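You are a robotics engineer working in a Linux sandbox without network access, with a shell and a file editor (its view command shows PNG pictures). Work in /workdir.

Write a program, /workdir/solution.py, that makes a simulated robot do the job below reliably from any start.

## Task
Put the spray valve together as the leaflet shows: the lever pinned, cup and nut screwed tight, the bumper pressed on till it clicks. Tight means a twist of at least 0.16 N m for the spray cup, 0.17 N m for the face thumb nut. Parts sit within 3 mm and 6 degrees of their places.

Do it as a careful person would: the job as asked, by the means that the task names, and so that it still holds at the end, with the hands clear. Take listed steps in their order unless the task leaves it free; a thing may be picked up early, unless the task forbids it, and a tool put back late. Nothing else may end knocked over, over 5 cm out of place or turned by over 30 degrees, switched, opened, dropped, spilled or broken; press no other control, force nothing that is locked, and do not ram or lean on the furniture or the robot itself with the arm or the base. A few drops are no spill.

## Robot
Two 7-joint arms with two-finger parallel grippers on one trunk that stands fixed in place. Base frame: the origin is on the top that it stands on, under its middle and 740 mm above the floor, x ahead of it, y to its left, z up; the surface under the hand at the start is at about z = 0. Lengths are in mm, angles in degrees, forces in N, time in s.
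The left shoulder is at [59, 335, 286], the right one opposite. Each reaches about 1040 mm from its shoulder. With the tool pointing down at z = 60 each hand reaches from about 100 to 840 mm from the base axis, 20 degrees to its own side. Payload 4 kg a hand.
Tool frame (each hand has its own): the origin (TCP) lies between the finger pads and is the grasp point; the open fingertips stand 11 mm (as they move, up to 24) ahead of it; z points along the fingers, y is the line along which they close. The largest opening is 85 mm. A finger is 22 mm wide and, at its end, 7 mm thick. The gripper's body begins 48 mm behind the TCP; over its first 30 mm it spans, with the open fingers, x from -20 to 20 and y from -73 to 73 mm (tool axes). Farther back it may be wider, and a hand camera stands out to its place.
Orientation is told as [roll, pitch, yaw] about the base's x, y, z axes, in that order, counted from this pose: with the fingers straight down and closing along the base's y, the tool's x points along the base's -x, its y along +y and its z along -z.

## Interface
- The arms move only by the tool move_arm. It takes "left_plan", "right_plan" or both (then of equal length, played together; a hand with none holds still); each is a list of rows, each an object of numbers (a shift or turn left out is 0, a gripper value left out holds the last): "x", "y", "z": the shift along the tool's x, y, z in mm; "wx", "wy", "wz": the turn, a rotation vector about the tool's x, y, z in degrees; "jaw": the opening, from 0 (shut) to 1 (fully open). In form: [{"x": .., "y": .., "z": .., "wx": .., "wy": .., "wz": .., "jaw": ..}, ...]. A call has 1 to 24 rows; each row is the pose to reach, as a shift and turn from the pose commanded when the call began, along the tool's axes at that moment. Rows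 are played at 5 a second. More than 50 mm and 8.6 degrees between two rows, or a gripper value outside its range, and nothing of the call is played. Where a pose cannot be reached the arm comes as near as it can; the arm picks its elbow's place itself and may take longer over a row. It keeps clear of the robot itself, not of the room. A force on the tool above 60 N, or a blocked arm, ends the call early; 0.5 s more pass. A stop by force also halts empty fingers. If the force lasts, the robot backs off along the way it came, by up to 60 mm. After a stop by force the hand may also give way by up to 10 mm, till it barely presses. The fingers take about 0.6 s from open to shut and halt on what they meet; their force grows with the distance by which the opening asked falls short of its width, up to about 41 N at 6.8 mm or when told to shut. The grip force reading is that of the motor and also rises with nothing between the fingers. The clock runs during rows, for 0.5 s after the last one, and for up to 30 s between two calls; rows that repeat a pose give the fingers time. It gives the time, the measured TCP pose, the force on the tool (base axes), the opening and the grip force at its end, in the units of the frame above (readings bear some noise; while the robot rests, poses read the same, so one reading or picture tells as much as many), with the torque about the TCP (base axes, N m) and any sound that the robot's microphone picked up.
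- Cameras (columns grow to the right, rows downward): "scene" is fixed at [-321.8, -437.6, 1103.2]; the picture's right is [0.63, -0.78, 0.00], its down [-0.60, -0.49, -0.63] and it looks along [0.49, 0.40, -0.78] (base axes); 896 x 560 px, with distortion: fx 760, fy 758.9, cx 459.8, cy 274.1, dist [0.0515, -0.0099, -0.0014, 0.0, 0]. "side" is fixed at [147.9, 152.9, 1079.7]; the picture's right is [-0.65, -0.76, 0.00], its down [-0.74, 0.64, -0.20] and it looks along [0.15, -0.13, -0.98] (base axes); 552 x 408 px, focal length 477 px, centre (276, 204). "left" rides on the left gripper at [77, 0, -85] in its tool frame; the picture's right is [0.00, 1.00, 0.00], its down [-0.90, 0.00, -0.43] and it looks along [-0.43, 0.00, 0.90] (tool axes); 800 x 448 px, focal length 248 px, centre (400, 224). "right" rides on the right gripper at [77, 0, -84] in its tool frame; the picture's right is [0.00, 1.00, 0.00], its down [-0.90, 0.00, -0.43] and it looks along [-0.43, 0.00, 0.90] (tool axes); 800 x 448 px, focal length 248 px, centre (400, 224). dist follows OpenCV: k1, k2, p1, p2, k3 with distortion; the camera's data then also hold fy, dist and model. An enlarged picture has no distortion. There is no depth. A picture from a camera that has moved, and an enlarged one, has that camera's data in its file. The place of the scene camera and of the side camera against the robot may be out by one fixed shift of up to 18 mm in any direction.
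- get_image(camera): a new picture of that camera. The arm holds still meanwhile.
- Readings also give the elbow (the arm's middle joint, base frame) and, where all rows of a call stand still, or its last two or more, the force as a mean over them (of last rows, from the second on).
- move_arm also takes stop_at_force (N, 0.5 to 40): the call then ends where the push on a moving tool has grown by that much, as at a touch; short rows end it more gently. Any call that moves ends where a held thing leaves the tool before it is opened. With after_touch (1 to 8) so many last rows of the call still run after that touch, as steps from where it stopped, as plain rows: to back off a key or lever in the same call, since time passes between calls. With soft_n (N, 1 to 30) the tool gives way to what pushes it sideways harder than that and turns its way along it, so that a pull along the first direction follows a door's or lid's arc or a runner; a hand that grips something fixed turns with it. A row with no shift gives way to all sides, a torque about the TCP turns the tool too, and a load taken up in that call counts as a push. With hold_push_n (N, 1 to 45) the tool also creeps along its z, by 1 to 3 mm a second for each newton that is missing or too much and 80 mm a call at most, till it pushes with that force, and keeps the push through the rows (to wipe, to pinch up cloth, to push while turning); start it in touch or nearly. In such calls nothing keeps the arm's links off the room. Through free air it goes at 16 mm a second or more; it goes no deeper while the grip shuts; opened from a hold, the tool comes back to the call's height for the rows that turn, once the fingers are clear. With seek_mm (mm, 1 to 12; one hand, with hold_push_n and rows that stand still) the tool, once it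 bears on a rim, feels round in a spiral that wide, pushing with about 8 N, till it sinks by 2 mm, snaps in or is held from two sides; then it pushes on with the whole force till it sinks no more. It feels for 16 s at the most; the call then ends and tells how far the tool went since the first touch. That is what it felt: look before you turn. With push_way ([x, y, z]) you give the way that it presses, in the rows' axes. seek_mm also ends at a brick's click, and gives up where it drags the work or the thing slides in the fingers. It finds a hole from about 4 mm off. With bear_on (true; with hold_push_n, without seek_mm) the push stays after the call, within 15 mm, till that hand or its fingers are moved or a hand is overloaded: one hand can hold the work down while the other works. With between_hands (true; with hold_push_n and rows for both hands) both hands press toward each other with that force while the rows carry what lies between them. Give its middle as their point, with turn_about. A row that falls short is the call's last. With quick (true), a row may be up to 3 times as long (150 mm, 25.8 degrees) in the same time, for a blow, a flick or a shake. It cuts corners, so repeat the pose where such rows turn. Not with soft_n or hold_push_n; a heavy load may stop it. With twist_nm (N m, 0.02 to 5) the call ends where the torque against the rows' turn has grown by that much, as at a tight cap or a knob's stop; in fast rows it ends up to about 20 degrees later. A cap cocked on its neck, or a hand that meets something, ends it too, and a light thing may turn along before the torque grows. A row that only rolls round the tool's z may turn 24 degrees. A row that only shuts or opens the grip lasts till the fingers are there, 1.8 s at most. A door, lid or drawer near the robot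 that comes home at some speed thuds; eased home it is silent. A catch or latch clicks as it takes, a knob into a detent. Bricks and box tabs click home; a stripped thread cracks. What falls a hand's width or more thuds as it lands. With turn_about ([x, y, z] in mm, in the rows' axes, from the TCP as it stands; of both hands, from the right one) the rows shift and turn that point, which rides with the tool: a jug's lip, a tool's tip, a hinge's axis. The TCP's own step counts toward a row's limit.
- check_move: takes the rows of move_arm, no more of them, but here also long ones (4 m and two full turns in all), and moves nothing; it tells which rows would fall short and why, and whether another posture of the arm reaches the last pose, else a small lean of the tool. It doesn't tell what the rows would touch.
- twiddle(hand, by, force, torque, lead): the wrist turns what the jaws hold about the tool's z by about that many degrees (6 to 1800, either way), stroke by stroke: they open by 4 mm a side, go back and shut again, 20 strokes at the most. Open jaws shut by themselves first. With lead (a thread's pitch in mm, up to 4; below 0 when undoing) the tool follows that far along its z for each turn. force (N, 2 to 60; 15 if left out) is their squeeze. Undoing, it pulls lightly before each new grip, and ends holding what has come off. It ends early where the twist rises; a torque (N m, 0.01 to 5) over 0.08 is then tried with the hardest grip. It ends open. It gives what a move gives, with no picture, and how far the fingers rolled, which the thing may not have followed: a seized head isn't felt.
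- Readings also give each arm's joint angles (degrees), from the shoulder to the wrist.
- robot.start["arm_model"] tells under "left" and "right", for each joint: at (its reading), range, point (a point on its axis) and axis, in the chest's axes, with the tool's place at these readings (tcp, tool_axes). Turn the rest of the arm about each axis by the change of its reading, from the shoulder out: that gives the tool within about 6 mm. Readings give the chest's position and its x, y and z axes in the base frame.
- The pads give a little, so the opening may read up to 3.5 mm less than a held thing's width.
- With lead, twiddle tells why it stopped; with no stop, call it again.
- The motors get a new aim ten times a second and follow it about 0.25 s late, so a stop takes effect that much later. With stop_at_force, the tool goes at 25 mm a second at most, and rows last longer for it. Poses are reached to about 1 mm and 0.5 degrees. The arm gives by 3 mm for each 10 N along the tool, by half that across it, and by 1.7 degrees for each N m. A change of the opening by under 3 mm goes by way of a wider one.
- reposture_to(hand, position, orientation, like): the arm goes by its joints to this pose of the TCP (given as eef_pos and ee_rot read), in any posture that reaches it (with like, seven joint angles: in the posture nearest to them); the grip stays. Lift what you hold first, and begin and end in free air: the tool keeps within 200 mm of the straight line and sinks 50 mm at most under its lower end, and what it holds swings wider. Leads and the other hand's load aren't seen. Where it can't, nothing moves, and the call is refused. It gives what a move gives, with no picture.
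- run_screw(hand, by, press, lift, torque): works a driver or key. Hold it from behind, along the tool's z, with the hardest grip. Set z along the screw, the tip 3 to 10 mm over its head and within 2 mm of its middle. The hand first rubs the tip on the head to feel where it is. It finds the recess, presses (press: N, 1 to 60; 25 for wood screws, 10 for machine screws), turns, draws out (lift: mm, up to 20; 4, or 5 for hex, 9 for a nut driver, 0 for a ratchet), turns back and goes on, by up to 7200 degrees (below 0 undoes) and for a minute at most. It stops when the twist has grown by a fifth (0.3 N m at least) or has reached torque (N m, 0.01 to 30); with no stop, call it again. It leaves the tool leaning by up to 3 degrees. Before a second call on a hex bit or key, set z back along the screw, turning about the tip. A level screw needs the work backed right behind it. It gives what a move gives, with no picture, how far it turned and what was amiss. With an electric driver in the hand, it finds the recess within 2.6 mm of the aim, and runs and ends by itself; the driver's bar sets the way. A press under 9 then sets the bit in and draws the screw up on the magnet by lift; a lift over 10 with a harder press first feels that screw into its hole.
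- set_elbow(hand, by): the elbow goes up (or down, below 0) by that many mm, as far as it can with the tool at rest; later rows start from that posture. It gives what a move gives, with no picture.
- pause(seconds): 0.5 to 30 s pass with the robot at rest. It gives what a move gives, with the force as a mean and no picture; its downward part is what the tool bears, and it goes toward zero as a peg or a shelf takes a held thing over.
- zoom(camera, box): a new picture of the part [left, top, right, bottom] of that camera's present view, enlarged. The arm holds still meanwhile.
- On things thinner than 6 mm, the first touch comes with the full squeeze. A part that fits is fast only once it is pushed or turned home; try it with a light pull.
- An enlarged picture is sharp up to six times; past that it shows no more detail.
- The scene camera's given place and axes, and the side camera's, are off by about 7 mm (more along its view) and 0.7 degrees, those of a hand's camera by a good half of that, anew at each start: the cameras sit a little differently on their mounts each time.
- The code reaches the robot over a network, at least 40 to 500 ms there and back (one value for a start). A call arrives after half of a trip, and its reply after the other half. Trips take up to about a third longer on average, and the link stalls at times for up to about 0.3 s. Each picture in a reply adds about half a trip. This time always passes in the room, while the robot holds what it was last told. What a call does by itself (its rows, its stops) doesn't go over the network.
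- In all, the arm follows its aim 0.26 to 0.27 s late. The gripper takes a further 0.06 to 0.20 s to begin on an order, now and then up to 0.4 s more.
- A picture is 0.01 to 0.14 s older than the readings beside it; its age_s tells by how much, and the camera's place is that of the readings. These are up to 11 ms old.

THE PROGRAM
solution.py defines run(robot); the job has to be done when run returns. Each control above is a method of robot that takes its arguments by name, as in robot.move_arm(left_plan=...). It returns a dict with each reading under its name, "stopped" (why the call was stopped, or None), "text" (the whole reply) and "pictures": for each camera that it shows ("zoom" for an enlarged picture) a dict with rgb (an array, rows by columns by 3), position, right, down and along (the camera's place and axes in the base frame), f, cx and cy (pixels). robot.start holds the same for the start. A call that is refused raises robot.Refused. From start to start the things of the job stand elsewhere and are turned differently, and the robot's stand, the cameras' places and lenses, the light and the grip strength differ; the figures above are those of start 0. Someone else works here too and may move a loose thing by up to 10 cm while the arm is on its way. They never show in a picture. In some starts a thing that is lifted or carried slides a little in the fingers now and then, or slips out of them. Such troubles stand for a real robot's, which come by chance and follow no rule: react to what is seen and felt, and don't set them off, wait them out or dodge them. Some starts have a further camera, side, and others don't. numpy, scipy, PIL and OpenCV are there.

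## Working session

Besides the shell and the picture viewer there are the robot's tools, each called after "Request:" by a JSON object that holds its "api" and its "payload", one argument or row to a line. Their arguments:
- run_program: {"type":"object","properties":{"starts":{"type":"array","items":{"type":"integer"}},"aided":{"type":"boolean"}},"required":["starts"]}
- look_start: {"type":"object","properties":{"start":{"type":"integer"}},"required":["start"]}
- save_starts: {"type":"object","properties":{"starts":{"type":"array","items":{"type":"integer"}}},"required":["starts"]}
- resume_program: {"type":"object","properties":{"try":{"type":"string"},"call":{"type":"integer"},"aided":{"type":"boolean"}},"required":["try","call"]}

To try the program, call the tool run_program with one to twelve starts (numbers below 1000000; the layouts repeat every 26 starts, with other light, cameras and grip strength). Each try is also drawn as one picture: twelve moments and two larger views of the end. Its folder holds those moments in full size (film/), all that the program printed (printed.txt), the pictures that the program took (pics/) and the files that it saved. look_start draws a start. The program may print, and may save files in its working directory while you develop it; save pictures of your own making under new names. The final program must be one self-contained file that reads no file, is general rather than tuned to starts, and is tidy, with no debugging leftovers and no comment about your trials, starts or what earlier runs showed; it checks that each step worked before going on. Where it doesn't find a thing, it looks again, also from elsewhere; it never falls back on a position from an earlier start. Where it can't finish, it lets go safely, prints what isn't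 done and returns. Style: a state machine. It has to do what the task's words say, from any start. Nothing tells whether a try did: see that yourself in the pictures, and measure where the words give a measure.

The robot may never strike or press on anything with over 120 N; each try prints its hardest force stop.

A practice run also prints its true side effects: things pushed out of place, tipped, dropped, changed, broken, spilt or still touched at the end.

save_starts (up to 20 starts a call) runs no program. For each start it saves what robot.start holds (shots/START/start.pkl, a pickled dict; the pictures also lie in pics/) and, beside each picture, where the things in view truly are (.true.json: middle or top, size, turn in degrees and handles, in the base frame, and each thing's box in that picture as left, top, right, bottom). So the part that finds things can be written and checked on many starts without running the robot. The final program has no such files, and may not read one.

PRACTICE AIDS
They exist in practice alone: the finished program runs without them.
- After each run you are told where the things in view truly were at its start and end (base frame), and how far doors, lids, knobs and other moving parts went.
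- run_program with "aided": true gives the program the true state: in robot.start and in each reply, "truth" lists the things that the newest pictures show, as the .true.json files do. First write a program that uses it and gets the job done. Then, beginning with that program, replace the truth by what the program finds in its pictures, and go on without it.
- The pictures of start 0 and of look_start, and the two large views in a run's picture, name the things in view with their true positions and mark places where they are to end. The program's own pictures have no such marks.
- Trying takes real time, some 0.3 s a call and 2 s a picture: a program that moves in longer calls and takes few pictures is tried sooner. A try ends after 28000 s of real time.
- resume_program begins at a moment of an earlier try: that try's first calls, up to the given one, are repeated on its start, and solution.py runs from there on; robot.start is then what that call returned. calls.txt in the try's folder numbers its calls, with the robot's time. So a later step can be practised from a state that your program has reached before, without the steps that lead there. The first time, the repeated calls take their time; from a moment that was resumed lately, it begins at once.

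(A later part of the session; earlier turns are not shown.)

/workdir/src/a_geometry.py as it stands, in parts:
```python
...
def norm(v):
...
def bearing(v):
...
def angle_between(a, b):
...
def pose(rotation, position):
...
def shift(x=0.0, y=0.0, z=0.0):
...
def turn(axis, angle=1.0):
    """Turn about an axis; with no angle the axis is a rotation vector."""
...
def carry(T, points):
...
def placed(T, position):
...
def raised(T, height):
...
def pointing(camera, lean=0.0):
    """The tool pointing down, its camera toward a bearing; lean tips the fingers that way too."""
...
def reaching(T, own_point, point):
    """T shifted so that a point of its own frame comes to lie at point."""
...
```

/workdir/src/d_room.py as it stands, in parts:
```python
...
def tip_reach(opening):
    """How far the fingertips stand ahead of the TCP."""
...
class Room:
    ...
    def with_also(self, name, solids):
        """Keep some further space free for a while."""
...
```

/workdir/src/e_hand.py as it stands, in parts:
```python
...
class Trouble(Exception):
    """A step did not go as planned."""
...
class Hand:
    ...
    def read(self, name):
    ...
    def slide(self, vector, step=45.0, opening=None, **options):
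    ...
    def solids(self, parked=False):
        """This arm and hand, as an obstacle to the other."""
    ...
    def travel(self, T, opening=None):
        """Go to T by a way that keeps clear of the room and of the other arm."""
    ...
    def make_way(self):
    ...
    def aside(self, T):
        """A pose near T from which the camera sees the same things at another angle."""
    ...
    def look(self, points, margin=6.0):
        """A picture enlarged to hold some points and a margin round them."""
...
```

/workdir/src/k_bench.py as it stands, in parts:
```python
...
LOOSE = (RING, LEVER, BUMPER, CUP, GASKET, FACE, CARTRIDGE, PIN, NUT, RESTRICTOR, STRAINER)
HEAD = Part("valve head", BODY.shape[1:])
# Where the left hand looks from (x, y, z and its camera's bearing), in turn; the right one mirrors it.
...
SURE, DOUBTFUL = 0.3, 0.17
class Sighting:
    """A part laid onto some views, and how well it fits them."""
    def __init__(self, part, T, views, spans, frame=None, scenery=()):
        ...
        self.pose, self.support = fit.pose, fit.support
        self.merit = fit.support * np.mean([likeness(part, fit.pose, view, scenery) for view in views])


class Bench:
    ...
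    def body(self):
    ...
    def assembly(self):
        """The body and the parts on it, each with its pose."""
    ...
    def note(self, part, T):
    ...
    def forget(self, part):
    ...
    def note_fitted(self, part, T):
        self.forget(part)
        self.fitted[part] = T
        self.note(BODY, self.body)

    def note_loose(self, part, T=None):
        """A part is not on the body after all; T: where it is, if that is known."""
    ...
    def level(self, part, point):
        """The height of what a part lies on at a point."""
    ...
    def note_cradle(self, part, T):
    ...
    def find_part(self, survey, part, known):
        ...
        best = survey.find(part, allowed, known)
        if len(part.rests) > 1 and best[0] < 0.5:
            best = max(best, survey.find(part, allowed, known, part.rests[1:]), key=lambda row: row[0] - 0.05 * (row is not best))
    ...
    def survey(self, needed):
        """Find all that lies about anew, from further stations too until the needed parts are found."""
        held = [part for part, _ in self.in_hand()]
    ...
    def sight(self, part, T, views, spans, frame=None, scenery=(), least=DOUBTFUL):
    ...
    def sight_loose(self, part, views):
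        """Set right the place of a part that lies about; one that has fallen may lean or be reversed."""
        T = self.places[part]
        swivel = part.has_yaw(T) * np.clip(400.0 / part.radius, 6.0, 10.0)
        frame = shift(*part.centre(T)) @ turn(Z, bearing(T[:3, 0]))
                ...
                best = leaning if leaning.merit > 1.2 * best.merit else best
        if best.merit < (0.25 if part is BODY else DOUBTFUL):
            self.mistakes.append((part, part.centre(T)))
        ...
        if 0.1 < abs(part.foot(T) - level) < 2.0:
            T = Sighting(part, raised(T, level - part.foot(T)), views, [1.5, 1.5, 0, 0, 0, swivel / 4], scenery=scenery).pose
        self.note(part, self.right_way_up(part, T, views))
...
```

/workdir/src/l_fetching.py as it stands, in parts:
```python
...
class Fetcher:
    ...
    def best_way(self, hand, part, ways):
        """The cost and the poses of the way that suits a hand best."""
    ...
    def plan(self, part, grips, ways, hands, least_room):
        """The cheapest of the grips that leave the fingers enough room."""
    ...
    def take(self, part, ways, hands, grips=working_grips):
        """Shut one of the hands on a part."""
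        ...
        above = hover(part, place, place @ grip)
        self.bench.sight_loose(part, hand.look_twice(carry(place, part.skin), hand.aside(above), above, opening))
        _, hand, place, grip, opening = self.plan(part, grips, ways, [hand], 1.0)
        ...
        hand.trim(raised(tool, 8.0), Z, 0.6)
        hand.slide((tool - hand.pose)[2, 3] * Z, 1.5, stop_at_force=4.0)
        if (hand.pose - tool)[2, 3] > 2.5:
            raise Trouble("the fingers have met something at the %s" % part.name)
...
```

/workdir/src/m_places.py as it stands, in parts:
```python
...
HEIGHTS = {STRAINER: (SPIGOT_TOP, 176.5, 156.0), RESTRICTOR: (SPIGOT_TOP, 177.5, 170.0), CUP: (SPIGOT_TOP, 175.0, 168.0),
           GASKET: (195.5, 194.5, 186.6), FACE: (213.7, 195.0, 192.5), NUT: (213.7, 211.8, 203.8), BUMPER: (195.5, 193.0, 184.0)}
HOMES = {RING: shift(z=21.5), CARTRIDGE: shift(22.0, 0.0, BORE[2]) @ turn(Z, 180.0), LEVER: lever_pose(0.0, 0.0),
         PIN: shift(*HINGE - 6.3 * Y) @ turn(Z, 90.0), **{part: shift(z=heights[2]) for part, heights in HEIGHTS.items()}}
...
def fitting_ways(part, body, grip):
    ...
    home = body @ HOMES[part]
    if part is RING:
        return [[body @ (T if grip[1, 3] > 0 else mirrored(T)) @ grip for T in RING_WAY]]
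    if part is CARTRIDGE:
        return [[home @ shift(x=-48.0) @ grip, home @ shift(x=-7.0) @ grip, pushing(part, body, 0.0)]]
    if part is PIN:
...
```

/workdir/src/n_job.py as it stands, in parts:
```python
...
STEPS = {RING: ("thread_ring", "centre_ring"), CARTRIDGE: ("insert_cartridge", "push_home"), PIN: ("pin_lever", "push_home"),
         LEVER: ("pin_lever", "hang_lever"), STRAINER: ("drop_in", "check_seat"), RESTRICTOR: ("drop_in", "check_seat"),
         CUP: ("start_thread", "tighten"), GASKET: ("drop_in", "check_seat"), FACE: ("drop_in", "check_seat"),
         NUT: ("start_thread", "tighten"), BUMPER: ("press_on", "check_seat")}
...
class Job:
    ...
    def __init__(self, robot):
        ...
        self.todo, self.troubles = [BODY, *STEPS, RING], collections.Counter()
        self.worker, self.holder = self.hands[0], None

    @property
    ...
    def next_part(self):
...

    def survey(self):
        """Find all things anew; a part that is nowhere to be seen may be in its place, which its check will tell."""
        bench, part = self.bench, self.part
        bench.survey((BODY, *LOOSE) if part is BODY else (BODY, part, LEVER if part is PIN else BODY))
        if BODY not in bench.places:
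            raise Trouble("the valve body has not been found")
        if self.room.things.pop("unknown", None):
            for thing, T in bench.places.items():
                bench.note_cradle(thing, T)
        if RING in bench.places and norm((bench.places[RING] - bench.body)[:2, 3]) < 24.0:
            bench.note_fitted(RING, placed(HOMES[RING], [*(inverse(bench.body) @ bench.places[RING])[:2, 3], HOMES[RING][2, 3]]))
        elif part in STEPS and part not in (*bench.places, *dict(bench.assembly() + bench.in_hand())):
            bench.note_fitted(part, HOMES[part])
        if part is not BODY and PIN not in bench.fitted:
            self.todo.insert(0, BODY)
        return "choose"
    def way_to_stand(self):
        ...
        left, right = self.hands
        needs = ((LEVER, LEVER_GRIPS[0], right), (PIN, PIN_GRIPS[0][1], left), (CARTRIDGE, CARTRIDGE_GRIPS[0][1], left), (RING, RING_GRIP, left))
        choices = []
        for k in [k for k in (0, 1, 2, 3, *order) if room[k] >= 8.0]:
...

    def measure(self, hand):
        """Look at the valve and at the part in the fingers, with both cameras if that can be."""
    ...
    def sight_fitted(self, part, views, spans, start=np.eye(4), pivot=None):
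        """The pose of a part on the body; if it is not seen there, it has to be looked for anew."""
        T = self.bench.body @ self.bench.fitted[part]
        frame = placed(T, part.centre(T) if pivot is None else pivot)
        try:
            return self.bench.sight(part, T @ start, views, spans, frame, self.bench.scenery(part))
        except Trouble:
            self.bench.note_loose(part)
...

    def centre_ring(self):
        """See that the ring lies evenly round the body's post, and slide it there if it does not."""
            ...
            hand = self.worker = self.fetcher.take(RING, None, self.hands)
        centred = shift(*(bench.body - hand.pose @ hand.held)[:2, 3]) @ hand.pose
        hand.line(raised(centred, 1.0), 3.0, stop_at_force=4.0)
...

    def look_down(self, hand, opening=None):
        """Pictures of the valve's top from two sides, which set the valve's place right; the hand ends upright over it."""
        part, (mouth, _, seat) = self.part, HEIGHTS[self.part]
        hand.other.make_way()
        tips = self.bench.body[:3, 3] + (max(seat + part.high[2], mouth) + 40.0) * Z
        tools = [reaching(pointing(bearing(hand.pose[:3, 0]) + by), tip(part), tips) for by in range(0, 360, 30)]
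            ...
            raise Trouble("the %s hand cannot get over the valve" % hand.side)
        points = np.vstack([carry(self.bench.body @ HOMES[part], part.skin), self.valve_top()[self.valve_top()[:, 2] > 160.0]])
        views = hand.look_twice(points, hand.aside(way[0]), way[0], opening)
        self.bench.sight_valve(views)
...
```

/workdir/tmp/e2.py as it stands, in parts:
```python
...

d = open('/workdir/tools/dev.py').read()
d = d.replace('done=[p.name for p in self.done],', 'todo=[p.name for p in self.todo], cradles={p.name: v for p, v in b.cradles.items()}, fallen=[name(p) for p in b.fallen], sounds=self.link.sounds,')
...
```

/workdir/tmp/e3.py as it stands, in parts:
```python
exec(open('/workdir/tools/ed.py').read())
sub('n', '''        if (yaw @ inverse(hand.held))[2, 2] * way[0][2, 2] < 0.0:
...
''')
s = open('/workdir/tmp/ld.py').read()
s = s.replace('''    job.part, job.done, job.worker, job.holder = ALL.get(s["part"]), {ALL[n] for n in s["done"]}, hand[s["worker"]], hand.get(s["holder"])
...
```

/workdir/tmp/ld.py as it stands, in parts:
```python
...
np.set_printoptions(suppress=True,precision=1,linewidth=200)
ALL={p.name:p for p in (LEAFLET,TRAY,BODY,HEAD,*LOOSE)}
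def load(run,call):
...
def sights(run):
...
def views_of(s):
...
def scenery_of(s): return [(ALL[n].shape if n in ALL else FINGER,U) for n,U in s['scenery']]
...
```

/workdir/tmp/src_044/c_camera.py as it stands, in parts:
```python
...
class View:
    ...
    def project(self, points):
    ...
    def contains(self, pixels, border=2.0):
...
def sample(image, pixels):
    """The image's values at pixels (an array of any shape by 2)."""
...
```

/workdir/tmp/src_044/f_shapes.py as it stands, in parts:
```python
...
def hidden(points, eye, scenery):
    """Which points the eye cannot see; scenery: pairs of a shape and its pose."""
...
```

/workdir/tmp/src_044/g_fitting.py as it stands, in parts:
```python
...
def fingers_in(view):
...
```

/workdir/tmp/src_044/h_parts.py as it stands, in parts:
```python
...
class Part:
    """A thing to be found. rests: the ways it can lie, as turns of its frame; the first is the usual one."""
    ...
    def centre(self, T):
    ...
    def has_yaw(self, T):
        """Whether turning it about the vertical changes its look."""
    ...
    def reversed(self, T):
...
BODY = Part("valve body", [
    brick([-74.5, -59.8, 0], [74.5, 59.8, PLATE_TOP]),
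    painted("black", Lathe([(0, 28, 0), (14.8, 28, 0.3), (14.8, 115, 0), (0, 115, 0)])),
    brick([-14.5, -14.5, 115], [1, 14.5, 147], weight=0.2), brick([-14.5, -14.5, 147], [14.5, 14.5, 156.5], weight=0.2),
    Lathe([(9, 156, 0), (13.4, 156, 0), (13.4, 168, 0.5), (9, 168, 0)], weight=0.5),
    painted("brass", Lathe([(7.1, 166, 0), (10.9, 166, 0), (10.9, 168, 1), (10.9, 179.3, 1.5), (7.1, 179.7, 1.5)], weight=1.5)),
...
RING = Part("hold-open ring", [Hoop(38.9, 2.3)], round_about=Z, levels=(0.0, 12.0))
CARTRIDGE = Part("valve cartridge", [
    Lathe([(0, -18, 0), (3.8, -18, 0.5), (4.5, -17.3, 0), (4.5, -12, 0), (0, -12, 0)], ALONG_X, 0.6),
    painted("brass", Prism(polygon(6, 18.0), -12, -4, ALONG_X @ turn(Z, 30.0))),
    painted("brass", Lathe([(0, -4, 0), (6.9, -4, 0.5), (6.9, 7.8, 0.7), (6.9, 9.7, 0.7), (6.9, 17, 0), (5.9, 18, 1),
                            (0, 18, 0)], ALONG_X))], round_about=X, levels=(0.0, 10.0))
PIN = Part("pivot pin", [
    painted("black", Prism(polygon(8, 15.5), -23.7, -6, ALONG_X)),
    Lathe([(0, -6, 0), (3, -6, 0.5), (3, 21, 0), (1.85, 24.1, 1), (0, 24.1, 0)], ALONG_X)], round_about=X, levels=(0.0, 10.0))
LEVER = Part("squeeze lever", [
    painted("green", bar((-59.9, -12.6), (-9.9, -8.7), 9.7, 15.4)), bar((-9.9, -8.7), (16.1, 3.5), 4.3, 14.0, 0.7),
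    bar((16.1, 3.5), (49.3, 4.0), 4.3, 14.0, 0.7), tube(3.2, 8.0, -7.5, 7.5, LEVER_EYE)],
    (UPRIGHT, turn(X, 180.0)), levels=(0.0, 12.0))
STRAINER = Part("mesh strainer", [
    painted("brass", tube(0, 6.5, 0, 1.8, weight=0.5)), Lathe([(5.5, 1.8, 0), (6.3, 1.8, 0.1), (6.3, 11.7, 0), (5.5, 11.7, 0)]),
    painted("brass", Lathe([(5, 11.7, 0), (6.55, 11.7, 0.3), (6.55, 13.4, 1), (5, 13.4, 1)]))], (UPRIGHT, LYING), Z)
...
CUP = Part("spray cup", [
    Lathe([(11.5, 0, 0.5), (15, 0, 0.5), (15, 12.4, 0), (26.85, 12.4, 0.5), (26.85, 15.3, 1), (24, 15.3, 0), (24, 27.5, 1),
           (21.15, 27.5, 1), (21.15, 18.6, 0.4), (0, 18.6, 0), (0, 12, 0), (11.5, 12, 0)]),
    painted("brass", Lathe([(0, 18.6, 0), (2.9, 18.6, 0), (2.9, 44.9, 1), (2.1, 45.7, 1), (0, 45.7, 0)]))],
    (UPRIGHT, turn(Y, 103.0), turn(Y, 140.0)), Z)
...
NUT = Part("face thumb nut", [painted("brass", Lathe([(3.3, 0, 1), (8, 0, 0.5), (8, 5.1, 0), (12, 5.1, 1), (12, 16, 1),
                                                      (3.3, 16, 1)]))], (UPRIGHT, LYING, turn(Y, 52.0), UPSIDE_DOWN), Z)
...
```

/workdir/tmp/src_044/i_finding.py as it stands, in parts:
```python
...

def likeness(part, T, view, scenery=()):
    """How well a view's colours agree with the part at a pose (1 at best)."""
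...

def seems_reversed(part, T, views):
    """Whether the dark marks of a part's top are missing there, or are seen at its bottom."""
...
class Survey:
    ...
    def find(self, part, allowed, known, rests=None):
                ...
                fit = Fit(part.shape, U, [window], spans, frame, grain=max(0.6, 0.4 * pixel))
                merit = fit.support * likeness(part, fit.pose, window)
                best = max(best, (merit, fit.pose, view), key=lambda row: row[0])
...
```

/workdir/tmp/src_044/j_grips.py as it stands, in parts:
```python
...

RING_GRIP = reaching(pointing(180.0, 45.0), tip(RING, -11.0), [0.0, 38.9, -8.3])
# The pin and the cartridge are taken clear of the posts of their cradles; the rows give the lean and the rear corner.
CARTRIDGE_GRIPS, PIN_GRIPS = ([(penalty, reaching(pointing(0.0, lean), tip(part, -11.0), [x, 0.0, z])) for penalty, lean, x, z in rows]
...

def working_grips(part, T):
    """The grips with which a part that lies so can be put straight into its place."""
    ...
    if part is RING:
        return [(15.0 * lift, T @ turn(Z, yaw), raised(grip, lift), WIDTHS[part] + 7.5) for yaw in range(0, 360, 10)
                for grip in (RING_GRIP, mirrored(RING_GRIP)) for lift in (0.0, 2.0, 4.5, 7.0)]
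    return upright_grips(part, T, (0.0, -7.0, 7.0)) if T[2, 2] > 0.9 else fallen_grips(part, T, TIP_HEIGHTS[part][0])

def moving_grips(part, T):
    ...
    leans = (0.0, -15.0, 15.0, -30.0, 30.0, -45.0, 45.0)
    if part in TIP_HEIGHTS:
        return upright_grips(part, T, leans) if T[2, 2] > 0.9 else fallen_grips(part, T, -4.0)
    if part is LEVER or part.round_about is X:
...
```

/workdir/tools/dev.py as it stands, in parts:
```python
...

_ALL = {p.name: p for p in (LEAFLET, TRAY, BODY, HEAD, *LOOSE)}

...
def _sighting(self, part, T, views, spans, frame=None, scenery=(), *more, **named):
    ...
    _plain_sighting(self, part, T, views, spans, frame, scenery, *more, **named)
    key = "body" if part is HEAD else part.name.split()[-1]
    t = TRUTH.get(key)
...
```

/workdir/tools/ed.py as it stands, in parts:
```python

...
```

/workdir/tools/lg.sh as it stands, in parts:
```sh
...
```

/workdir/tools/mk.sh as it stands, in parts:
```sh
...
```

```bash
cd /workdir/tmp; cat > q5.py <<'EOF'
exec(open('ld.py').read())
ims=[]
for run,n in (('045_start0',269),('045_start3',291),('045_start9',287)):
    s=[x for x in sights(run) if x['views'][-1][0]==n and 'strainer' in x['part']][0]
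    for v in views_of(s):
        im=overlay(STRAINER.shape,s['pose'],v,scenery_of(s),r=8,spacing=1.5)
        c=v.project(s['pose'][:3,3]+20*Z); h=90
        x0,y0=int(max(c[0]-h/0.56,0)),int(max(c[1]-h,0))
        ims.append(im[y0:y0+int(2*h),x0:x0+int(2*h/0.56)])
        print(run,likeness(STRAINER,s['pose'],v,scenery_of(s)))
sheet(ims,3,420)
EOF
python q5.py; cd ..;  W=170 tools/lg.sh 045_start6 268 312 | grep -v "^#.* rp "
```

```text
045_start0 0.44579031646251666
045_start0 0.6710697545913893
045_start3 0.5576608599812697
045_start3 0.5121955940292942
045_start9 0.5875250362283813
045_start9 0.01625875321900233
  SEE body [266, 268] sp=[4,4,2,0,0,3] sup=0.65 merit=0.58 moved=[-0.3,0,-0.4]/[0,0,-0.2] err=[-1.2,0.5,-0.4] tilt=0 dyaw=-0.7
  SEE restrictor [266, 268] sp=[1,1,4,0,0,0] sup=0.68 merit=0.57 moved=[-0.5,-0.2,-0.9]/[0,0,0] err=[-0.6,0.3,-0.5] tilt=0
NOTE rest 0.5 -0.3
STATE start_thread spray cup call=268 t=683 real=905 stra[-1,-1,163]/0 rest[-1,0,175]/0
  PLAN spray cup left cost=40 cam=-148 open=65 tcp=[199.7,-266.0,43.9]
#272 mv l1  p=[255.3,-232.2,137.3] r=[0,10,32] F=[-0.2,0,-0.9] w=65.0 t=705
  SEE cup [273, 275] sp=[6,6,4,0,0,10] sup=0.26 merit=0.26 moved=[0.9,-1.2,-2.9]/[-1.2,0,-1.4] err=[-1.5,-1.6,-6.9] tilt=0
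  SEE cup [273, 275] sp=[5,5,4,10,10,10] sup=0.27 merit=0.26 moved=[0.1,0.1,-0.2]/[-2.4,0.5,-0.1] err=[-1.4,-1.6,-7.1] tilt=0
  SEE cup [273, 275] sp=[5,5,4,10,10,10] sup=0.25 merit=0.24 moved=[0.5,-0.5,-2.1]/[0.8,-0.2,0] err=[-1.9,-0.9,-6.1] tilt=0
  PLAN spray cup left cost=12 cam=-146 open=65 tcp=[200.4,-267.1,41.1]
#277 mv l11 sf4.0 p=[201.5,-267.0,48.8] r=[0,10,34] F=[-0.2,0.1,-0.6] w=65.0 t=721
#278 mv l5 sf4.0 p=[201.6,-267.3,42.0] r=[0,10,34] F=[-0.6,0.2,-0.4] w=65.0 t=722
  SEE cup [279] sp=[2,2,0,0,0,0] sup=0.20 merit=0.06 moved=[0.3,-0.8,0]/[0,0,0] err=[-1.2,-2.5,-6.9] tilt=0
In start_thread: the spray cup is not seen where it should be
STATE recover spray cup call=279 t=722 real=949 stra[-1,-1,163]/0 rest[-1,0,175]/0
#280 mv l3 sf8.0 p=[200.8,-266.8,99.7] r=[0,10,34] F=[-0.3,0.1,0.3] w=65.0 t=726
STATE survey spray cup call=283 t=739 real=962 stra[-1,-1,163]/0 rest[-1,0,175]/0
STATE start_thread spray cup call=295 t=755 real=1011 stra[-1,-1,163]/0 rest[-1,0,175]/0
  PLAN spray cup left cost=35 cam=-97 open=65 tcp=[197.2,-260.5,42.8]
  SEE cup [298, 300] sp=[6,6,4,0,0,10] sup=0.30 merit=0.30 moved=[-1.4,1.0,-2.7]/[-0.6,0,-0.7] err=[-0.6,-1.2,-6.7] tilt=0
  SEE cup [298, 300] sp=[5,5,4,10,10,10] sup=0.30 merit=0.30 moved=[0.2,0,-0.2]/[-0.4,0.2,0.1] err=[-0.4,-1.2,-6.9] tilt=0
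  SEE cup [298, 300] sp=[5,5,4,10,10,10] sup=0.30 merit=0.29 moved=[-1.1,1.0,-2.8]/[-1.3,0.1,0] err=[-0.4,-1.2,-6.8] tilt=0
  PLAN spray cup left cost=36 cam=-96 open=65 tcp=[196.0,-256.4,38.1]
#302 mv l10 sf4.0 p=[196.7,-256.4,45.1] r=[0,40,84] F=[-0.2,-0.8,-0.8] w=65.0 t=814
#303 mv l5 sf4.0 p=[196.7,-256.3,40.0] r=[0,40,84] F=[-0.1,0.1,-0.2] w=65.0 t=816
  SEE cup [304] sp=[2,2,0,0,0,0] sup=0.33 merit=0.32 moved=[0.6,0,0]/[0,0,0] err=[-0.1,-1.3,-6.7] tilt=0
#305 mv l1  p=[197.0,-256.6,42.1] r=[0,40,84] F=[0.8,1.6,4.1] w=47.3 t=818
#306 mv l1  p=[197.0,-256.5,42.0] r=[0,40,84] F=[-0.4,-0.1,0.1] w=64.9 t=820
In start_thread: the fingers did not get hold of the spray cup
STATE recover spray cup call=306 t=820 real=1063 stra[-1,-1,163]/0 rest[-1,0,175]/0
#307 mv l3 sf8.0 p=[196.0,-256.7,92.3] r=[0,40,84] F=[0.3,-0.7,-0.4] w=64.9 t=822
STATE survey spray cup call=309 t=838 real=1074 stra[-1,-1,163]/0 rest[-1,0,175]/0
```

View /workdir/tmp/m.png

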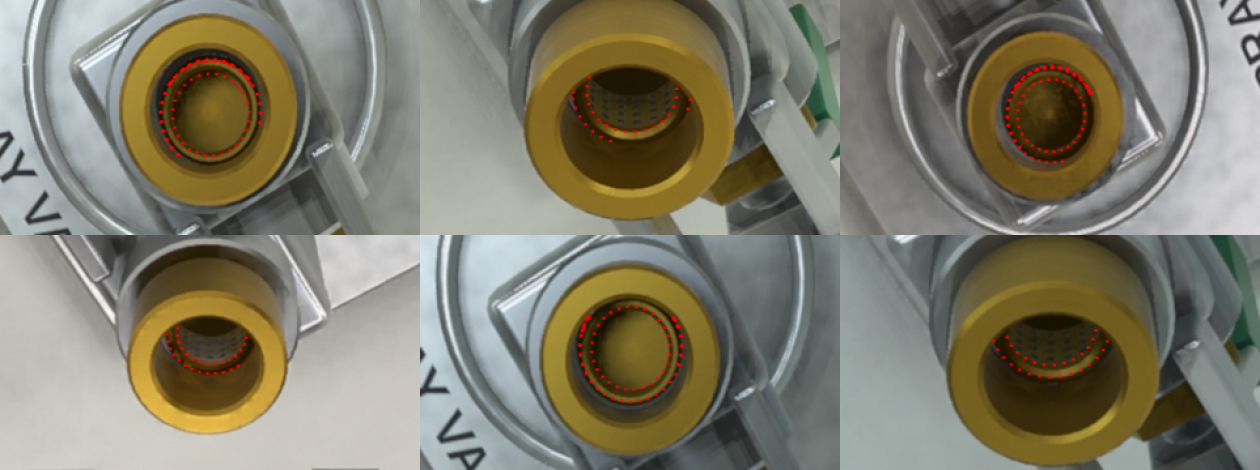

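```bash
cd /workdir; grep "FIND" runs/045_start6/log.txt | cut -c1-140 | head -20;  grep "FIND" runs/045_start9/log.txt | cut -c1-140 | sed -n 1,22p; grep -h FIND runs/045_start[03]/log.txt | cut -c1-140; cd tmp; cat > q6.py <<'EOF'
exec(open('ld.py').read())
ims=[]
for run,n in (('045_start6',275),('045_start6',300)):
    s=[x for x in sights(run) if x['views'][-1][0]==n][0]
    for v in views_of(s): ims.append(overlay(CUP.shape,s['pose'],v,(),r=14))
sheet(ims,2,560)
EOF
python q6.py
```

```text
  FIND hold-open ring 0.32 [277,75,21] truth ([280.0, 77.0, 22.0], 0)
  FIND hold-open ring 0.29 [280,73,21] truth ([280.0, 77.0, 22.0], 0)
  FIND hold-open ring 0.26 [279,72,21] truth ([280.0, 77.0, 22.0], 0)
  FIND hold-open ring 0.14 [6,-11,2] truth ([280.0, 77.0, 22.0], 0)
  FIND hold-open ring 0.17 [292,80,21] truth ([280.0, 77.0, 22.0], 0)
  FIND hold-open ring 0.11 [462,488,6] truth ([280.0, 77.0, 22.0], 0)
  FIND hold-open ring 0.26 [280,73,21] truth ([280.0, 77.0, 22.0], 0)
  FIND hold-open ring 0.18 [280,70,21] truth ([280.0, 77.0, 22.0], 0)
  FIND hold-open ring 0.15 [7,-11,2] truth ([280.0, 77.0, 22.0], 0)
  FIND hold-open ring 0.24 [288,79,21] truth ([280.0, 77.0, 22.0], 0)
  FIND hold-open ring 0.11 [321,132,21] truth ([280.0, 77.0, 22.0], 0)
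  FIND hold-open ring 0.22 [277,71,21] truth ([280.0, 77.0, 22.0], 0)
  FIND hold-open ring 0.19 [-42,-29,2] truth ([280.0, 77.0, 22.0], 0)
  FIND hold-open ring 0.11 [265,67,21] truth ([280.0, 77.0, 22.0], 0)
  FIND hold-open ring 0.25 [288,80,21] truth ([280.0, 77.0, 22.0], 0)
  FIND hold-open ring 0.12 [323,105,21] truth ([280.0, 77.0, 22.0], 0)
  FIND mesh strainer 0.32 [503,25,7] truth ([503.0, 27.0, 7.0], 0)
  FIND hold-open ring 0.24 [306,50,21] truth ([302.0, 60.0, 22.0], 0)
  FIND mesh strainer 0.32 [503,25,7] truth ([503.0, 27.0, 7.0], 0)
  FIND hold-open ring 0.29 [305,54,21] truth ([302.0, 60.0, 22.0], 0)
  FIND hold-open ring 0.19 [300,48,21] truth ([302.0, 60.0, 22.0], 0)
  FIND hold-open ring 0.30 [306,64,21] truth ([302.0, 60.0, 22.0], 0)
  FIND hold-open ring 0.16 [4,-443,2] truth ([302.0, 60.0, 22.0], 0)
  FIND mesh strainer 0.20 [363,5,25] truth ([301.0, 61.0, 163.0], 0)
  FIND mesh strainer 0.11 [235,162,7] truth ([301.0, 61.0, 163.0], 0)
  FIND mesh strainer 0.17 [366,81,25] truth ([301.0, 61.0, 163.0], 0)
  FIND mesh strainer 0.16 [277,700,7] truth ([301.0, 61.0, 163.0], 0)
  FIND mesh strainer 0.11 [268,726,7] truth ([301.0, 61.0, 163.0], 0)
  FIND mesh strainer 0.19 [363,5,25] truth ([301.0, 61.0, 163.0], 0)
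  FIND mesh strainer 0.06 [240,14,25] truth ([301.0, 61.0, 163.0], 0)
  FIND mesh strainer 0.09 [357,83,25] truth ([301.0, 61.0, 163.0], 0)
  FIND mesh strainer 0.15 [277,715,7] truth ([301.0, 61.0, 163.0], 0)
  FIND mesh strainer 0.11 [268,725,7] truth ([301.0, 61.0, 163.0], 0)
  FIND mesh strainer 0.22 [364,5,25] truth ([301.0, 61.0, 163.0], 0)
  FIND mesh strainer 0.12 [236,161,7] truth ([301.0, 61.0, 163.0], 0)
  FIND mesh strainer 0.18 [366,80,25] truth ([301.0, 61.0, 163.0], 0)
  FIND mesh strainer 0.14 [274,710,7] truth ([301.0, 61.0, 163.0], 0)
  FIND mesh strainer 0.13 [268,726,7] truth ([301.0, 61.0, 163.0], 0)
  FIND hold-open ring 0.16 [403,241,2] truth ([400.0, 98.0, 22.0], 0)
  FIND hold-open ring 0.20 [404,90,21] truth ([400.0, 98.0, 22.0], 0)
  FIND hold-open ring 0.21 [396,90,21] truth ([400.0, 98.0, 22.0], 0)
  FIND hold-open ring 0.28 [405,102,21] truth ([400.0, 98.0, 22.0], 0)
  FIND hold-open ring 0.12 [69,-333,2] truth ([400.0, 98.0, 22.0], 0)
```

View /workdir/tmp/m.png

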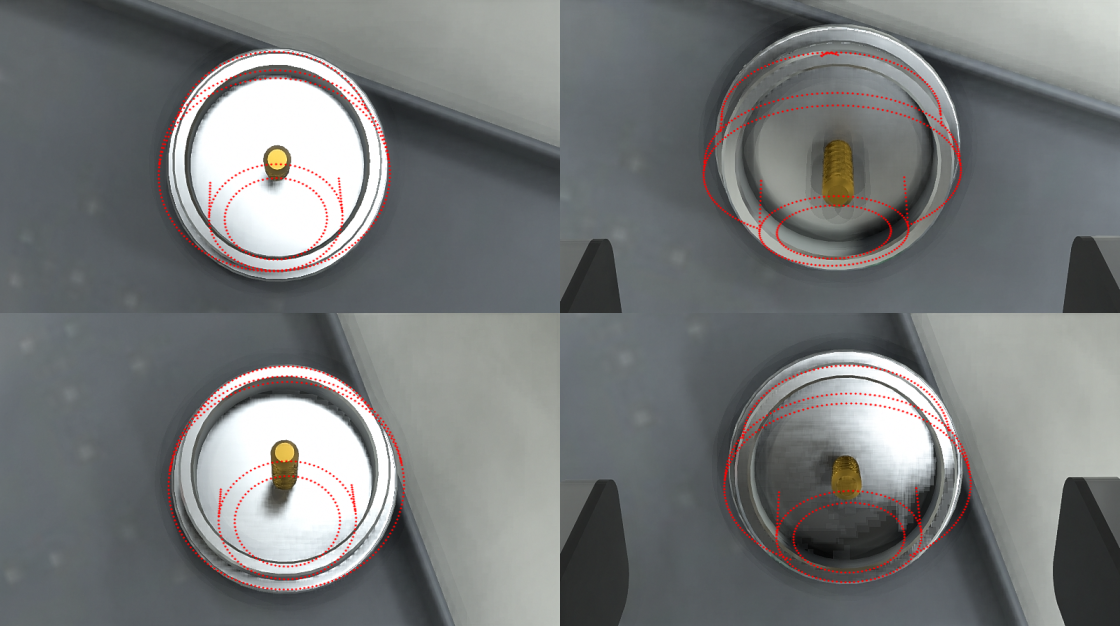

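```bash
cd /workdir; cat > tmp/e4.py <<'EOF'
exec(open('/workdir/tools/ed.py').read())
between('i', 'def likeness(', 'def seems_reversed', '''def likeness(part, T, views, scenery=()):
    """How well the colours in some views agree with the part at a pose (1 at best); a view counts by how much it shows."""
    scores, shares = [1.0], [1e-4]
    for view in views:
        points, paints, gaps = surface(part, T, view.eye)
        seen = view.contains(view.project(points)) & ~hidden(points, view.eye, [*scenery, *fingers_in(view)])
        if np.any(paints[seen] >= 0):
            index, paint, weights = paint_tests(paints[seen], gaps[seen])
            values = np.array([sample(image, view.project(points[seen])) for image in view.paints])
            scores.append(max(values[paint, index] @ weights, 0.0))
            shares.append(seen[paints >= 0].mean() ** 2)
    return float(np.average(scores, weights=shares))


''')
sub('i', 'likeness(part, fit.pose, window)', 'likeness(part, fit.pose, [window])')
sub('k', 'np.mean([likeness(part, fit.pose, view, scenery) for view in views])', 'likeness(part, fit.pose, views, scenery)')
sub('k', 'best[0] < 0.5:', 'best[0] < (0.5 if part in self.fallen else SURE):')
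sub('k', '''HEAD = Part("valve head", BODY.shape[1:])''', '''FOOT, HEAD = Part("valve foot", BODY.shape[:1]), Part("valve head", BODY.shape[1:])''')
between('k', '        T = self.places[part]\n        swivel', '        if best.merit < (0.25', '''        def attempt(T, lean=0.0):
            swivel = part.has_yaw(T) * np.clip(400.0 / part.radius, 6.0, 10.0)
            pitch = max(lean, 6.0 * (part.round_about is X and part.foot(T) < 7.0))
            frame = shift(*part.centre(T)) @ turn(Z, bearing(T[:3, 0]))
            return Sighting(part, T, views, [6, 6, 4 * (part is not BODY), lean, pitch, swivel], frame, scenery)

        T, scenery = self.places[part], self.scenery(part)
        best = attempt(T)
        if part.round_about is Z and T[2, 2] < 0.9:
            self.fallen.add(part)
            upright = attempt(shift(*part.centre(T)[:2], self.level(part, T[:3, 3])) @ part.rests[0])
            best = upright if upright.merit > 0.9 * best.merit else best
        if part is not BODY and (part in self.fallen or best.merit < SURE):
            for start in [best.pose, T] + [part.reversed(T)] * (part is NUT):
                leaning = attempt(start, 10.0)
                best = leaning if leaning.merit > 1.2 * best.merit else best
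''')
sub('k', '[1.5, 1.5, 0, 0, 0, swivel / 4]', '[1.5, 1.5, 0, 0, 0, 2.0 * part.has_yaw(T)]')
sub('k', '''until the needed parts are found."""''', '''until the needed parts are found; gives their merits."""''')
sub('k', '''            self.forget(part)

    def free_spots''', '''            self.forget(part)
        return merits

    def free_spots''')
# ring grips and the touch-down
sub('j', '''    if part in TIP_HEIGHTS:
        return upright_grips(part, T, leans)''', '''    if part is RING:
        grips = [raised(leaned(part, placed(pointing(180.0), 38.9 * Y - (tip_reach(WIDTHS[part]) - 1.3) * -Z), lean), 0.0) for lean in (55.0, 65.0)]
    if part in TIP_HEIGHTS:
        return upright_grips(part, T, leans)''')
between('j', '''    if part is RING:
        grips = [raised(leaned''', '    if part in TIP_HEIGHTS:\n        return upright_grips(part, T, leans)', '''    if part is RING:
        return ring_grips(T, (45.0, 55.0, 65.0))
''')
between('j', '''        return [(15.0 * lift, T @ turn(Z, yaw), raised(grip, lift)''', '    return upright_grips(part, T, (0.0, -7.0', '''        return ring_grips(T, (45.0,))
''')
between('j', 'RING_GRIP = ', '# The pin and the cartridge', '''def ring_grip(lean):
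    """The fingers on either side of the ring's wire, leaning along it."""
    return reaching(pointing(180.0, lean), tip(RING, -11.0), [0.0, 38.9, -8.3])


''')
sub('j', '''def working_grips(''', '''def ring_grips(T, leans):
    return [(15.0 * lift + lean - 45.0, T @ turn(Z, yaw), raised(grip, lift), WIDTHS[RING] + 7.5) for yaw in range(0, 360, 10)
            for lean in leans for grip in (ring_grip(lean), mirrored(ring_grip(lean))) for lift in (0.0, 2.0, 4.5, 7.0)]


def working_grips(''')
sub('n', '(RING, RING_GRIP, left))', '(RING, ring_grip(45.0), left))')
sub('n', '''        needs = ((LEVER, LEVER_GRIPS[0], right), (PIN, PIN_GRIPS[0][1], left), (CARTRIDGE''', '''        needs = ((LEVER, LEVER_GRIPS[0], right), (PIN, PIN_GRIPS[0][1], left),
                 (CARTRIDGE''')
sub('l', '''        hand.slide((tool - hand.pose)[2, 3] * Z, 1.5, stop_at_force=4.0)
''', '''        flat_ring = part is RING and carry(grip, tip(part, -11.0))[2] > -2.0
        hand.slide(((tool - hand.pose)[2, 3] - 3.0 * flat_ring) * Z, 1.5, stop_at_force=4.0 - flat_ring)
''')
between('n', '    def centre_ring(self):', '        centred = ', '''    def ring_error(self, view):
        """The shift that would centre the ring, judged against the body's foot in one picture."""
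        bench = self.bench
        foot = bench.sight(FOOT, raised(bench.body, -bench.body[2, 3]), [view], [4, 4, 0, 0, 0, 2], scenery=bench.scenery(), least=0.1)
        return (foot - self.sight_fitted(RING, [view], [20, 20, 0, 0, 0, 0]))[:3, 3] * [1, 1, 0]

    def centre_ring(self):
        """See that the ring lies evenly round the body's post, and slide it there if it does not."""
        bench, hand, errors = self.bench, self.worker, []
        for turns in (range(0, 360, 30), (-120, -90, 90, 120), (-120, -90, 90, 120), (-120, -90, 90, 120)):
            hand.travel(self.over_valve(hand, 250.0, turns))
            errors.append(self.ring_error(hand.look(carry(bench.body, FOOT.skin))))
        print("NOTE ring", *errors)
        error = np.mean(errors, axis=0)
        if norm(error) < 1.8:
            return self.next_part()
        bench.note_loose(RING, shift(*-error) @ bench.body @ HOMES[RING])
        with self.room.with_also("post", [solid for part, T in bench.assembly() for solid in part.solids(shift(*-error) @ T)]):
            hand = self.worker = self.fetcher.take(RING, None, self.hands, moving_grips)
''')
between('n', '    def look_down(self', '        points = np.vstack([carry(self.bench.body @ HOMES[part]', '''    def look_down(self, hand, opening=None):
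        """Pictures of the valve's top from two sides, which set the valve's place right; the hand ends upright over it."""
        part, (mouth, _, seat) = self.part, HEIGHTS[self.part]
        above = self.over_valve(hand, max(seat + part.high[2], mouth) + 40.0, range(0, 360, 30))
''')
sub('n', 'hand.aside(way[0]), way[0], opening)', 'hand.aside(above), above, opening)')
sub('n', '''    def measure(self, hand):''', '''    def over_valve(self, hand, height, turns):
        """The tool upright over the valve, its fingertips at a height, turned from how it is now by one of some angles."""
        hand.other.make_way()
        tips = self.bench.body[:3, 3] + height * Z
        tools = [reaching(pointing(bearing(hand.pose[:3, 0]) + by), tip(self.part), tips) for by in turns]
        way = self.fetcher.best_way(hand, self.part, [[tool] for tool in tools])[1]
        if way is None:
            raise Trouble("the %s hand cannot get over the valve" % hand.side)
        return way[0]

    def measure(self, hand):''')
sub('n', '''views, spans, frame, self.bench.scenery(part))
        except''', '''views, spans, frame, self.bench.scenery(part), 0.13)
        except''')
between('n', '    def survey(self):', '        if part is not BODY and PIN', '''    def survey(self):
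        """Find all things anew; a part that is nowhere clearly seen may be in its place, which its check will tell."""
        bench, part = self.bench, self.part
        merits = bench.survey((BODY, *LOOSE) if part is BODY else (BODY, part, LEVER if part is PIN else BODY))
        if BODY not in bench.places:
            raise Trouble("the valve body has not been found")
        if self.room.things.pop("unknown", None):
            for thing, T in bench.places.items():
                bench.note_cradle(thing, T)
        if RING in bench.places and norm((bench.places[RING] - bench.body)[:2, 3]) < 30.0:
            bench.note_fitted(RING, HOMES[RING])
        elif part in STEPS and merits.get(part, 1.0) < (0.24 if part not in self.supposed else DOUBTFUL):
            self.supposed.add(part)
            bench.note_fitted(part, HOMES[part])
''')
sub('n', '''        self.worker, self.holder = self.hands[0], None
''', '''        self.worker, self.holder, self.supposed = self.hands[0], None, set()
''')
sub('n', 'T = self.bench.body @ self.bench.fitted[part]', 'T = self.bench.body @ HOMES[part]')
d = open('/workdir/tools/dev.py').read()
d = d.replace('BODY, HEAD, *LOOSE', 'BODY, HEAD, FOOT, *LOOSE').replace('key = "body" if part is HEAD else', 'key = "body" if part in (HEAD, FOOT) else')
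open('/workdir/tools/dev.py', 'w').write(d)
d = open('/workdir/tmp/ld.py').read().replace('BODY,HEAD,', 'BODY,HEAD,FOOT,')
open('/workdir/tmp/ld.py', 'w').write(d)
EOF
python tmp/e4.py; python tools/lint.py; grep -n "def hidden" -A22 src/f_shapes.py; grep -n "def contour" -A22 src/f_shapes.py; cd tmp; cat > q4.py <<'EOF'
exec(open('ld.py').read())
import time
for run,n in (('045_start6',74),('045_start6',509),('045_start0',471)):
  for off in ((-1.5,-2),(15,10),(-20,0)):
    job=load(run,n); b=job.bench
    seen=b.body@shift(*off,21.5); b.note_loose(RING,seen); error=(b.body-seen)[:3,3]*[1,1,0]
    job.room.things['post']=[solid for part, T in b.assembly() for solid in part.solids(shift(*-error) @ T)]
    t=time.time()
    try: p=job.fetcher.plan(RING,moving_grips,None,job.hands,1.0); print(run,n,off,round(p.cost),p.hand.side,round(angle_between(p.grip[:3,2],-Z)),round(bearing((p.place@p.grip)[:3,0])),round(time.time()-t,1))
    except Trouble as e: print(run,n,off,e)
EOF
python q4.py
```

```text
undefined set()
unused defs []
unused names [] unused attrs {'spread', 'shares'} unused imports set()
unknown attrs set()
unused local edges {'eye'}
unused local edges {'eye'}
long lines [2082]
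134:def hidden(points, eye, scenery):
135-    """Which points the eye cannot see; scenery: pairs of a shape and its pose."""
136-    reach = np.linalg.norm(eye - points, axis=1)[:, None, None]
137-    steps = points[:, None] + np.minimum(SIGHT_STEPS[:, None], reach - 15.0) * unit(eye - points)[:, None]
138-    covered = np.zeros(len(points), bool)
139-    for shape, T in scenery:
140-        for piece in shape:
141-            covered |= piece.holds(carry(piece.inverse @ inverse(T), steps)).any(1)
142-    return covered
143-
144-
145-def contour(shape, T, view, spacing, scenery=()):
146-    """The edges of a shape that a view should show: points and directions in the shape's frame, weights, edge numbers."""
147-    found = []
148-    for piece in shape:
149-        for strokes, weight in piece.edges(carry(piece.inverse @ inverse(T), view.eye), spacing):
150-            found.append(np.hstack([carry(piece.pose, strokes[:, :3]), strokes[:, 3:] @ piece.pose[:3, :3].T,
151-                                    np.tile([weight, len(found)], (len(strokes), 1))]))
152-    found = np.vstack(found)
153-    found = found[(found[:, 6] > 0) & view.contains(view.project(carry(T, found[:, :3])), 4.0)]
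154-    found = found[~hidden(carry(T, found[:, :3]), view.eye, [(shape, T), *scenery])]
155-    return found[:, :3], found[:, 3:6], found[:, 6], found[:, 7].astype(int)
145:def contour(shape, T, view, spacing, scenery=()):
146-    """The edges of a shape that a view should show: points and directions in the shape's frame, weights, edge numbers."""
147-    found = []
148-    for piece in shape:
149-        for strokes, weight in piece.edges(carry(piece.inverse @ inverse(T), view.eye), spacing):
150-            found.append(np.hstack([carry(piece.pose, strokes[:, :3]), strokes[:, 3:] @ piece.pose[:3, :3].T,
151-                                    np.tile([weight, len(found)], (len(strokes), 1))]))
152-    found = np.vstack(found)
153-    found = found[(found[:, 6] > 0) & view.contains(view.project(carry(T, found[:, :3])), 4.0)]
154-    found = found[~hidden(carry(T, found[:, :3]), view.eye, [(shape, T), *scenery])]
155-    return found[:, :3], found[:, 3:6], found[:, 6], found[:, 7].astype(int)
045_start6 74 (-1.5, -2) 160 left 65 -111 1.2
045_start6 74 (15, 10) 155 left 65 -101 1.3
045_start6 74 (-20, 0) 198 left 65 69 1.1
045_start6 509 (-1.5, -2) 196 left 65 70 1.4
045_start6 509 (15, 10) no grip suits the hold-open ring as it lies
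045_start6 509 (-20, 0) 192 left 65 70 2.0
045_start0 471 (-1.5, -2) 154 left 65 81 2.3
045_start0 471 (15, 10) 234 left 65 -79 1.9
045_start0 471 (-20, 0) 155 left 65 81 2.6
```

```bash
cd /workdir; python - <<'EOF'
exec(open('/workdir/tools/ed.py').read())
sub('n','''        foot = bench.sight(FOOT, raised(bench.body, -bench.body[2, 3]), [view]''','''        foot = bench.sight(FOOT, bench.body, [view]''')
sub('n','''        bench, hand, errors = self.bench, self.worker, []
''','''        bench, hand, errors = self.bench, self.worker, []
        bench.note(BODY, raised(bench.body, -bench.body[2, 3]))
''')
EOF
tools/mk.sh "state=='insert_cartridge' or job.troubles[RING]>3" runs/045_start6/state_74.pkl
```

```text
(no output)
```

Request:
{"api": "resume_program", "payload": {
  "try": "045_start6",
  "call": 74,
  "aided": true
}}

```text
start 6: the program ran to its end; ended at 212 s after 9 calls; force stops 0; side effects: none; picture: runs/046_start6/film.png
truly, at the start (base frame, mm): spray valve body middle [249.0, 106.0, 90.0], turned -146.0 degrees; hold-open ring middle [358.0, 453.0, 15.0], turned -91.0 degrees; valve cartridge middle [235.0, 337.0, 19.0], turned -1.0 degrees; squeeze lever middle [286.0, -172.0, 20.0], turned -77.0 degrees; pivot pin middle [244.0, 445.0, 18.0], turned -91.0 degrees; mesh strainer middle [531.0, 400.0, 7.0], turned 152.0 degrees; flow restrictor middle [174.0, 292.0, 9.0], turned -109.0 degrees; face gasket middle [333.0, -274.0, 15.0], turned -77.0 degrees; spray face middle [451.0, 14.0, 6.0], turned 62.0 degrees; spray cup middle [195.0, -270.0, 27.0], turned -128.0 degrees; face thumb nut middle [261.0, -45.0, 8.0], turned 6.0 degrees; rubber bumper middle [418.0, 183.0, 11.0], turned -43.0 degrees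; spray valve leaflet middle [625.0, 110.0, 133.0], turned -90.0 degrees; grey parts tray middle [330.0, -218.0, 7.0], turned -77.0 degrees; grey parts tray middle [327.0, 393.0, 9.0], turned -91.0 degrees
truly, at the end (base frame, mm): spray valve body middle [280.0, 79.0, 90.0], turned 0.0 degrees; hold-open ring middle [281.0, 78.0, 22.0], turned 54.0 degrees; valve cartridge middle [235.0, 337.0, 19.0], turned -1.0 degrees; squeeze lever middle [286.0, -172.0, 20.0], turned -77.0 degrees; pivot pin middle [244.0, 445.0, 18.0], turned -91.0 degrees; mesh strainer middle [531.0, 400.0, 7.0], turned 152.0 degrees; flow restrictor middle [174.0, 292.0, 9.0], turned -109.0 degrees; face gasket middle [333.0, -274.0, 15.0], turned -77.0 degrees; spray face middle [451.0, 14.0, 6.0], turned 62.0 degrees; spray cup middle [195.0, -270.0, 27.0], turned -128.0 degrees; face thumb nut middle [261.0, -45.0, 8.0], turned 6.0 degrees; rubber bumper middle [418.0, 183.0, 11.0], turned -43.0 degrees; spray valve leaflet middle [625.0, 110.0, 133.0], turned -90.0 degrees; grey parts tray middle [330.0, -218.0, 7.0], turned -77.0 degrees; grey parts tray middle [327.0, 393.0, 9.0], turned -91.0 degrees
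Not done: hold-open ring, valve cartridge, pivot pin, squeez
```

```bash
cd /workdir; W=190 tools/lg.sh 046_start6 0 999; cd tmp; cat > q1.py <<'EOF'
exec(open('ld.py').read())
ims=[]
S=sights('046_start6')
for b,s in zip(S[::2],S[1::2]):
    v=views_of(s)[0]
    im=overlay(RING.shape,s['pose'],v,scenery_of(s),r=10,spacing=5)
    ims.append(overlay(FOOT.shape,b['pose'],v,scenery_of(b),r=14,img=im,spacing=5))
sheet(ims,2,700)
EOF
python q1.py
```

```text
STATE centre_ring hold-open ring call=74 t=193 real=0 
#75 rp l  p=[281.1,78.4,314.8] r=[0,0,-37] F=[-0.1,0.1,0.3] w=12.0 t=196
#76 rp l  p=[280.3,78.2,274.2] r=[0,0,-37] F=[-0.1,0.1,-0.2] w=12.0 t=197
  SEE body [77] sp=[4,4,0,0,0,2] sup=0.65 merit=0.64 moved=[0.5,-0.4,0]/[0,0,0.2] err=[0.9,-0.8,0] tilt=0 dyaw=-0.4
  SEE ring [77] sp=[20,20,0,0,0,0] sup=0.62 merit=0.62 moved=[0.2,-1.2,0]/[0,0,0] err=[-0.4,-0.6,-0.5] tilt=0
#78 rp l  p=[281.0,78.9,274.3] r=[0,0,53] F=[0,0.6,0.9] w=12.0 t=202
  SEE body [79] sp=[4,4,0,0,0,2] sup=0.55 merit=0.53 moved=[0.4,1.3,0]/[0,0,0.3] err=[0.8,0.9,0] tilt=0 dyaw=-0.3
  SEE ring [79] sp=[20,20,0,0,0,0] sup=0.59 merit=0.59 moved=[-0.1,-0.7,0]/[0,0,0] err=[-0.7,0,-0.5] tilt=0
#80 rp l  p=[280.6,78.4,274.6] r=[0,0,-37] F=[0.7,-0.5,-0.7] w=12.0 t=207
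  SEE body [81] sp=[4,4,0,0,0,2] sup=0.65 merit=0.63 moved=[0.2,-0.3,0]/[0,0,0.2] err=[0.6,-0.6,0] tilt=0 dyaw=-0.4
  SEE ring [81] sp=[20,20,0,0,0,0] sup=0.62 merit=0.62 moved=[-0.1,-1.1,0]/[0,0,0] err=[-0.7,-0.5,-0.5] tilt=0
#82 rp l  p=[280.5,78.7,274.6] r=[0,0,53] F=[0.5,0.5,-0.4] w=12.0 t=212
  SEE body [83] sp=[4,4,0,0,0,2] sup=0.55 merit=0.55 moved=[0.4,1.1,0]/[0,0,0.2] err=[0.8,0.7,0] tilt=0 dyaw=-0.4
  SEE ring [83] sp=[20,20,0,0,0,0] sup=0.58 merit=0.58 moved=[0,-0.9,0]/[0,0,0] err=[-0.6,-0.2,-0.5] tilt=0
NOTE ring [ 0.34  0.78 -0.  ] [ 0.53  1.95 -0.  ] [ 0.34  0.8  -0.  ] [ 0.47  1.93 -0.  ]
STATE insert_cartridge valve cartridge call=83 t=212 real=19 ring[1,-1,22]/0
Not done: hold-open ring, valve cartridge, pivot pin, squeeze lever, mesh strainer, flow restrictor, spray cup, face gasket, spray face, face thumb nut, rubber bumper
```

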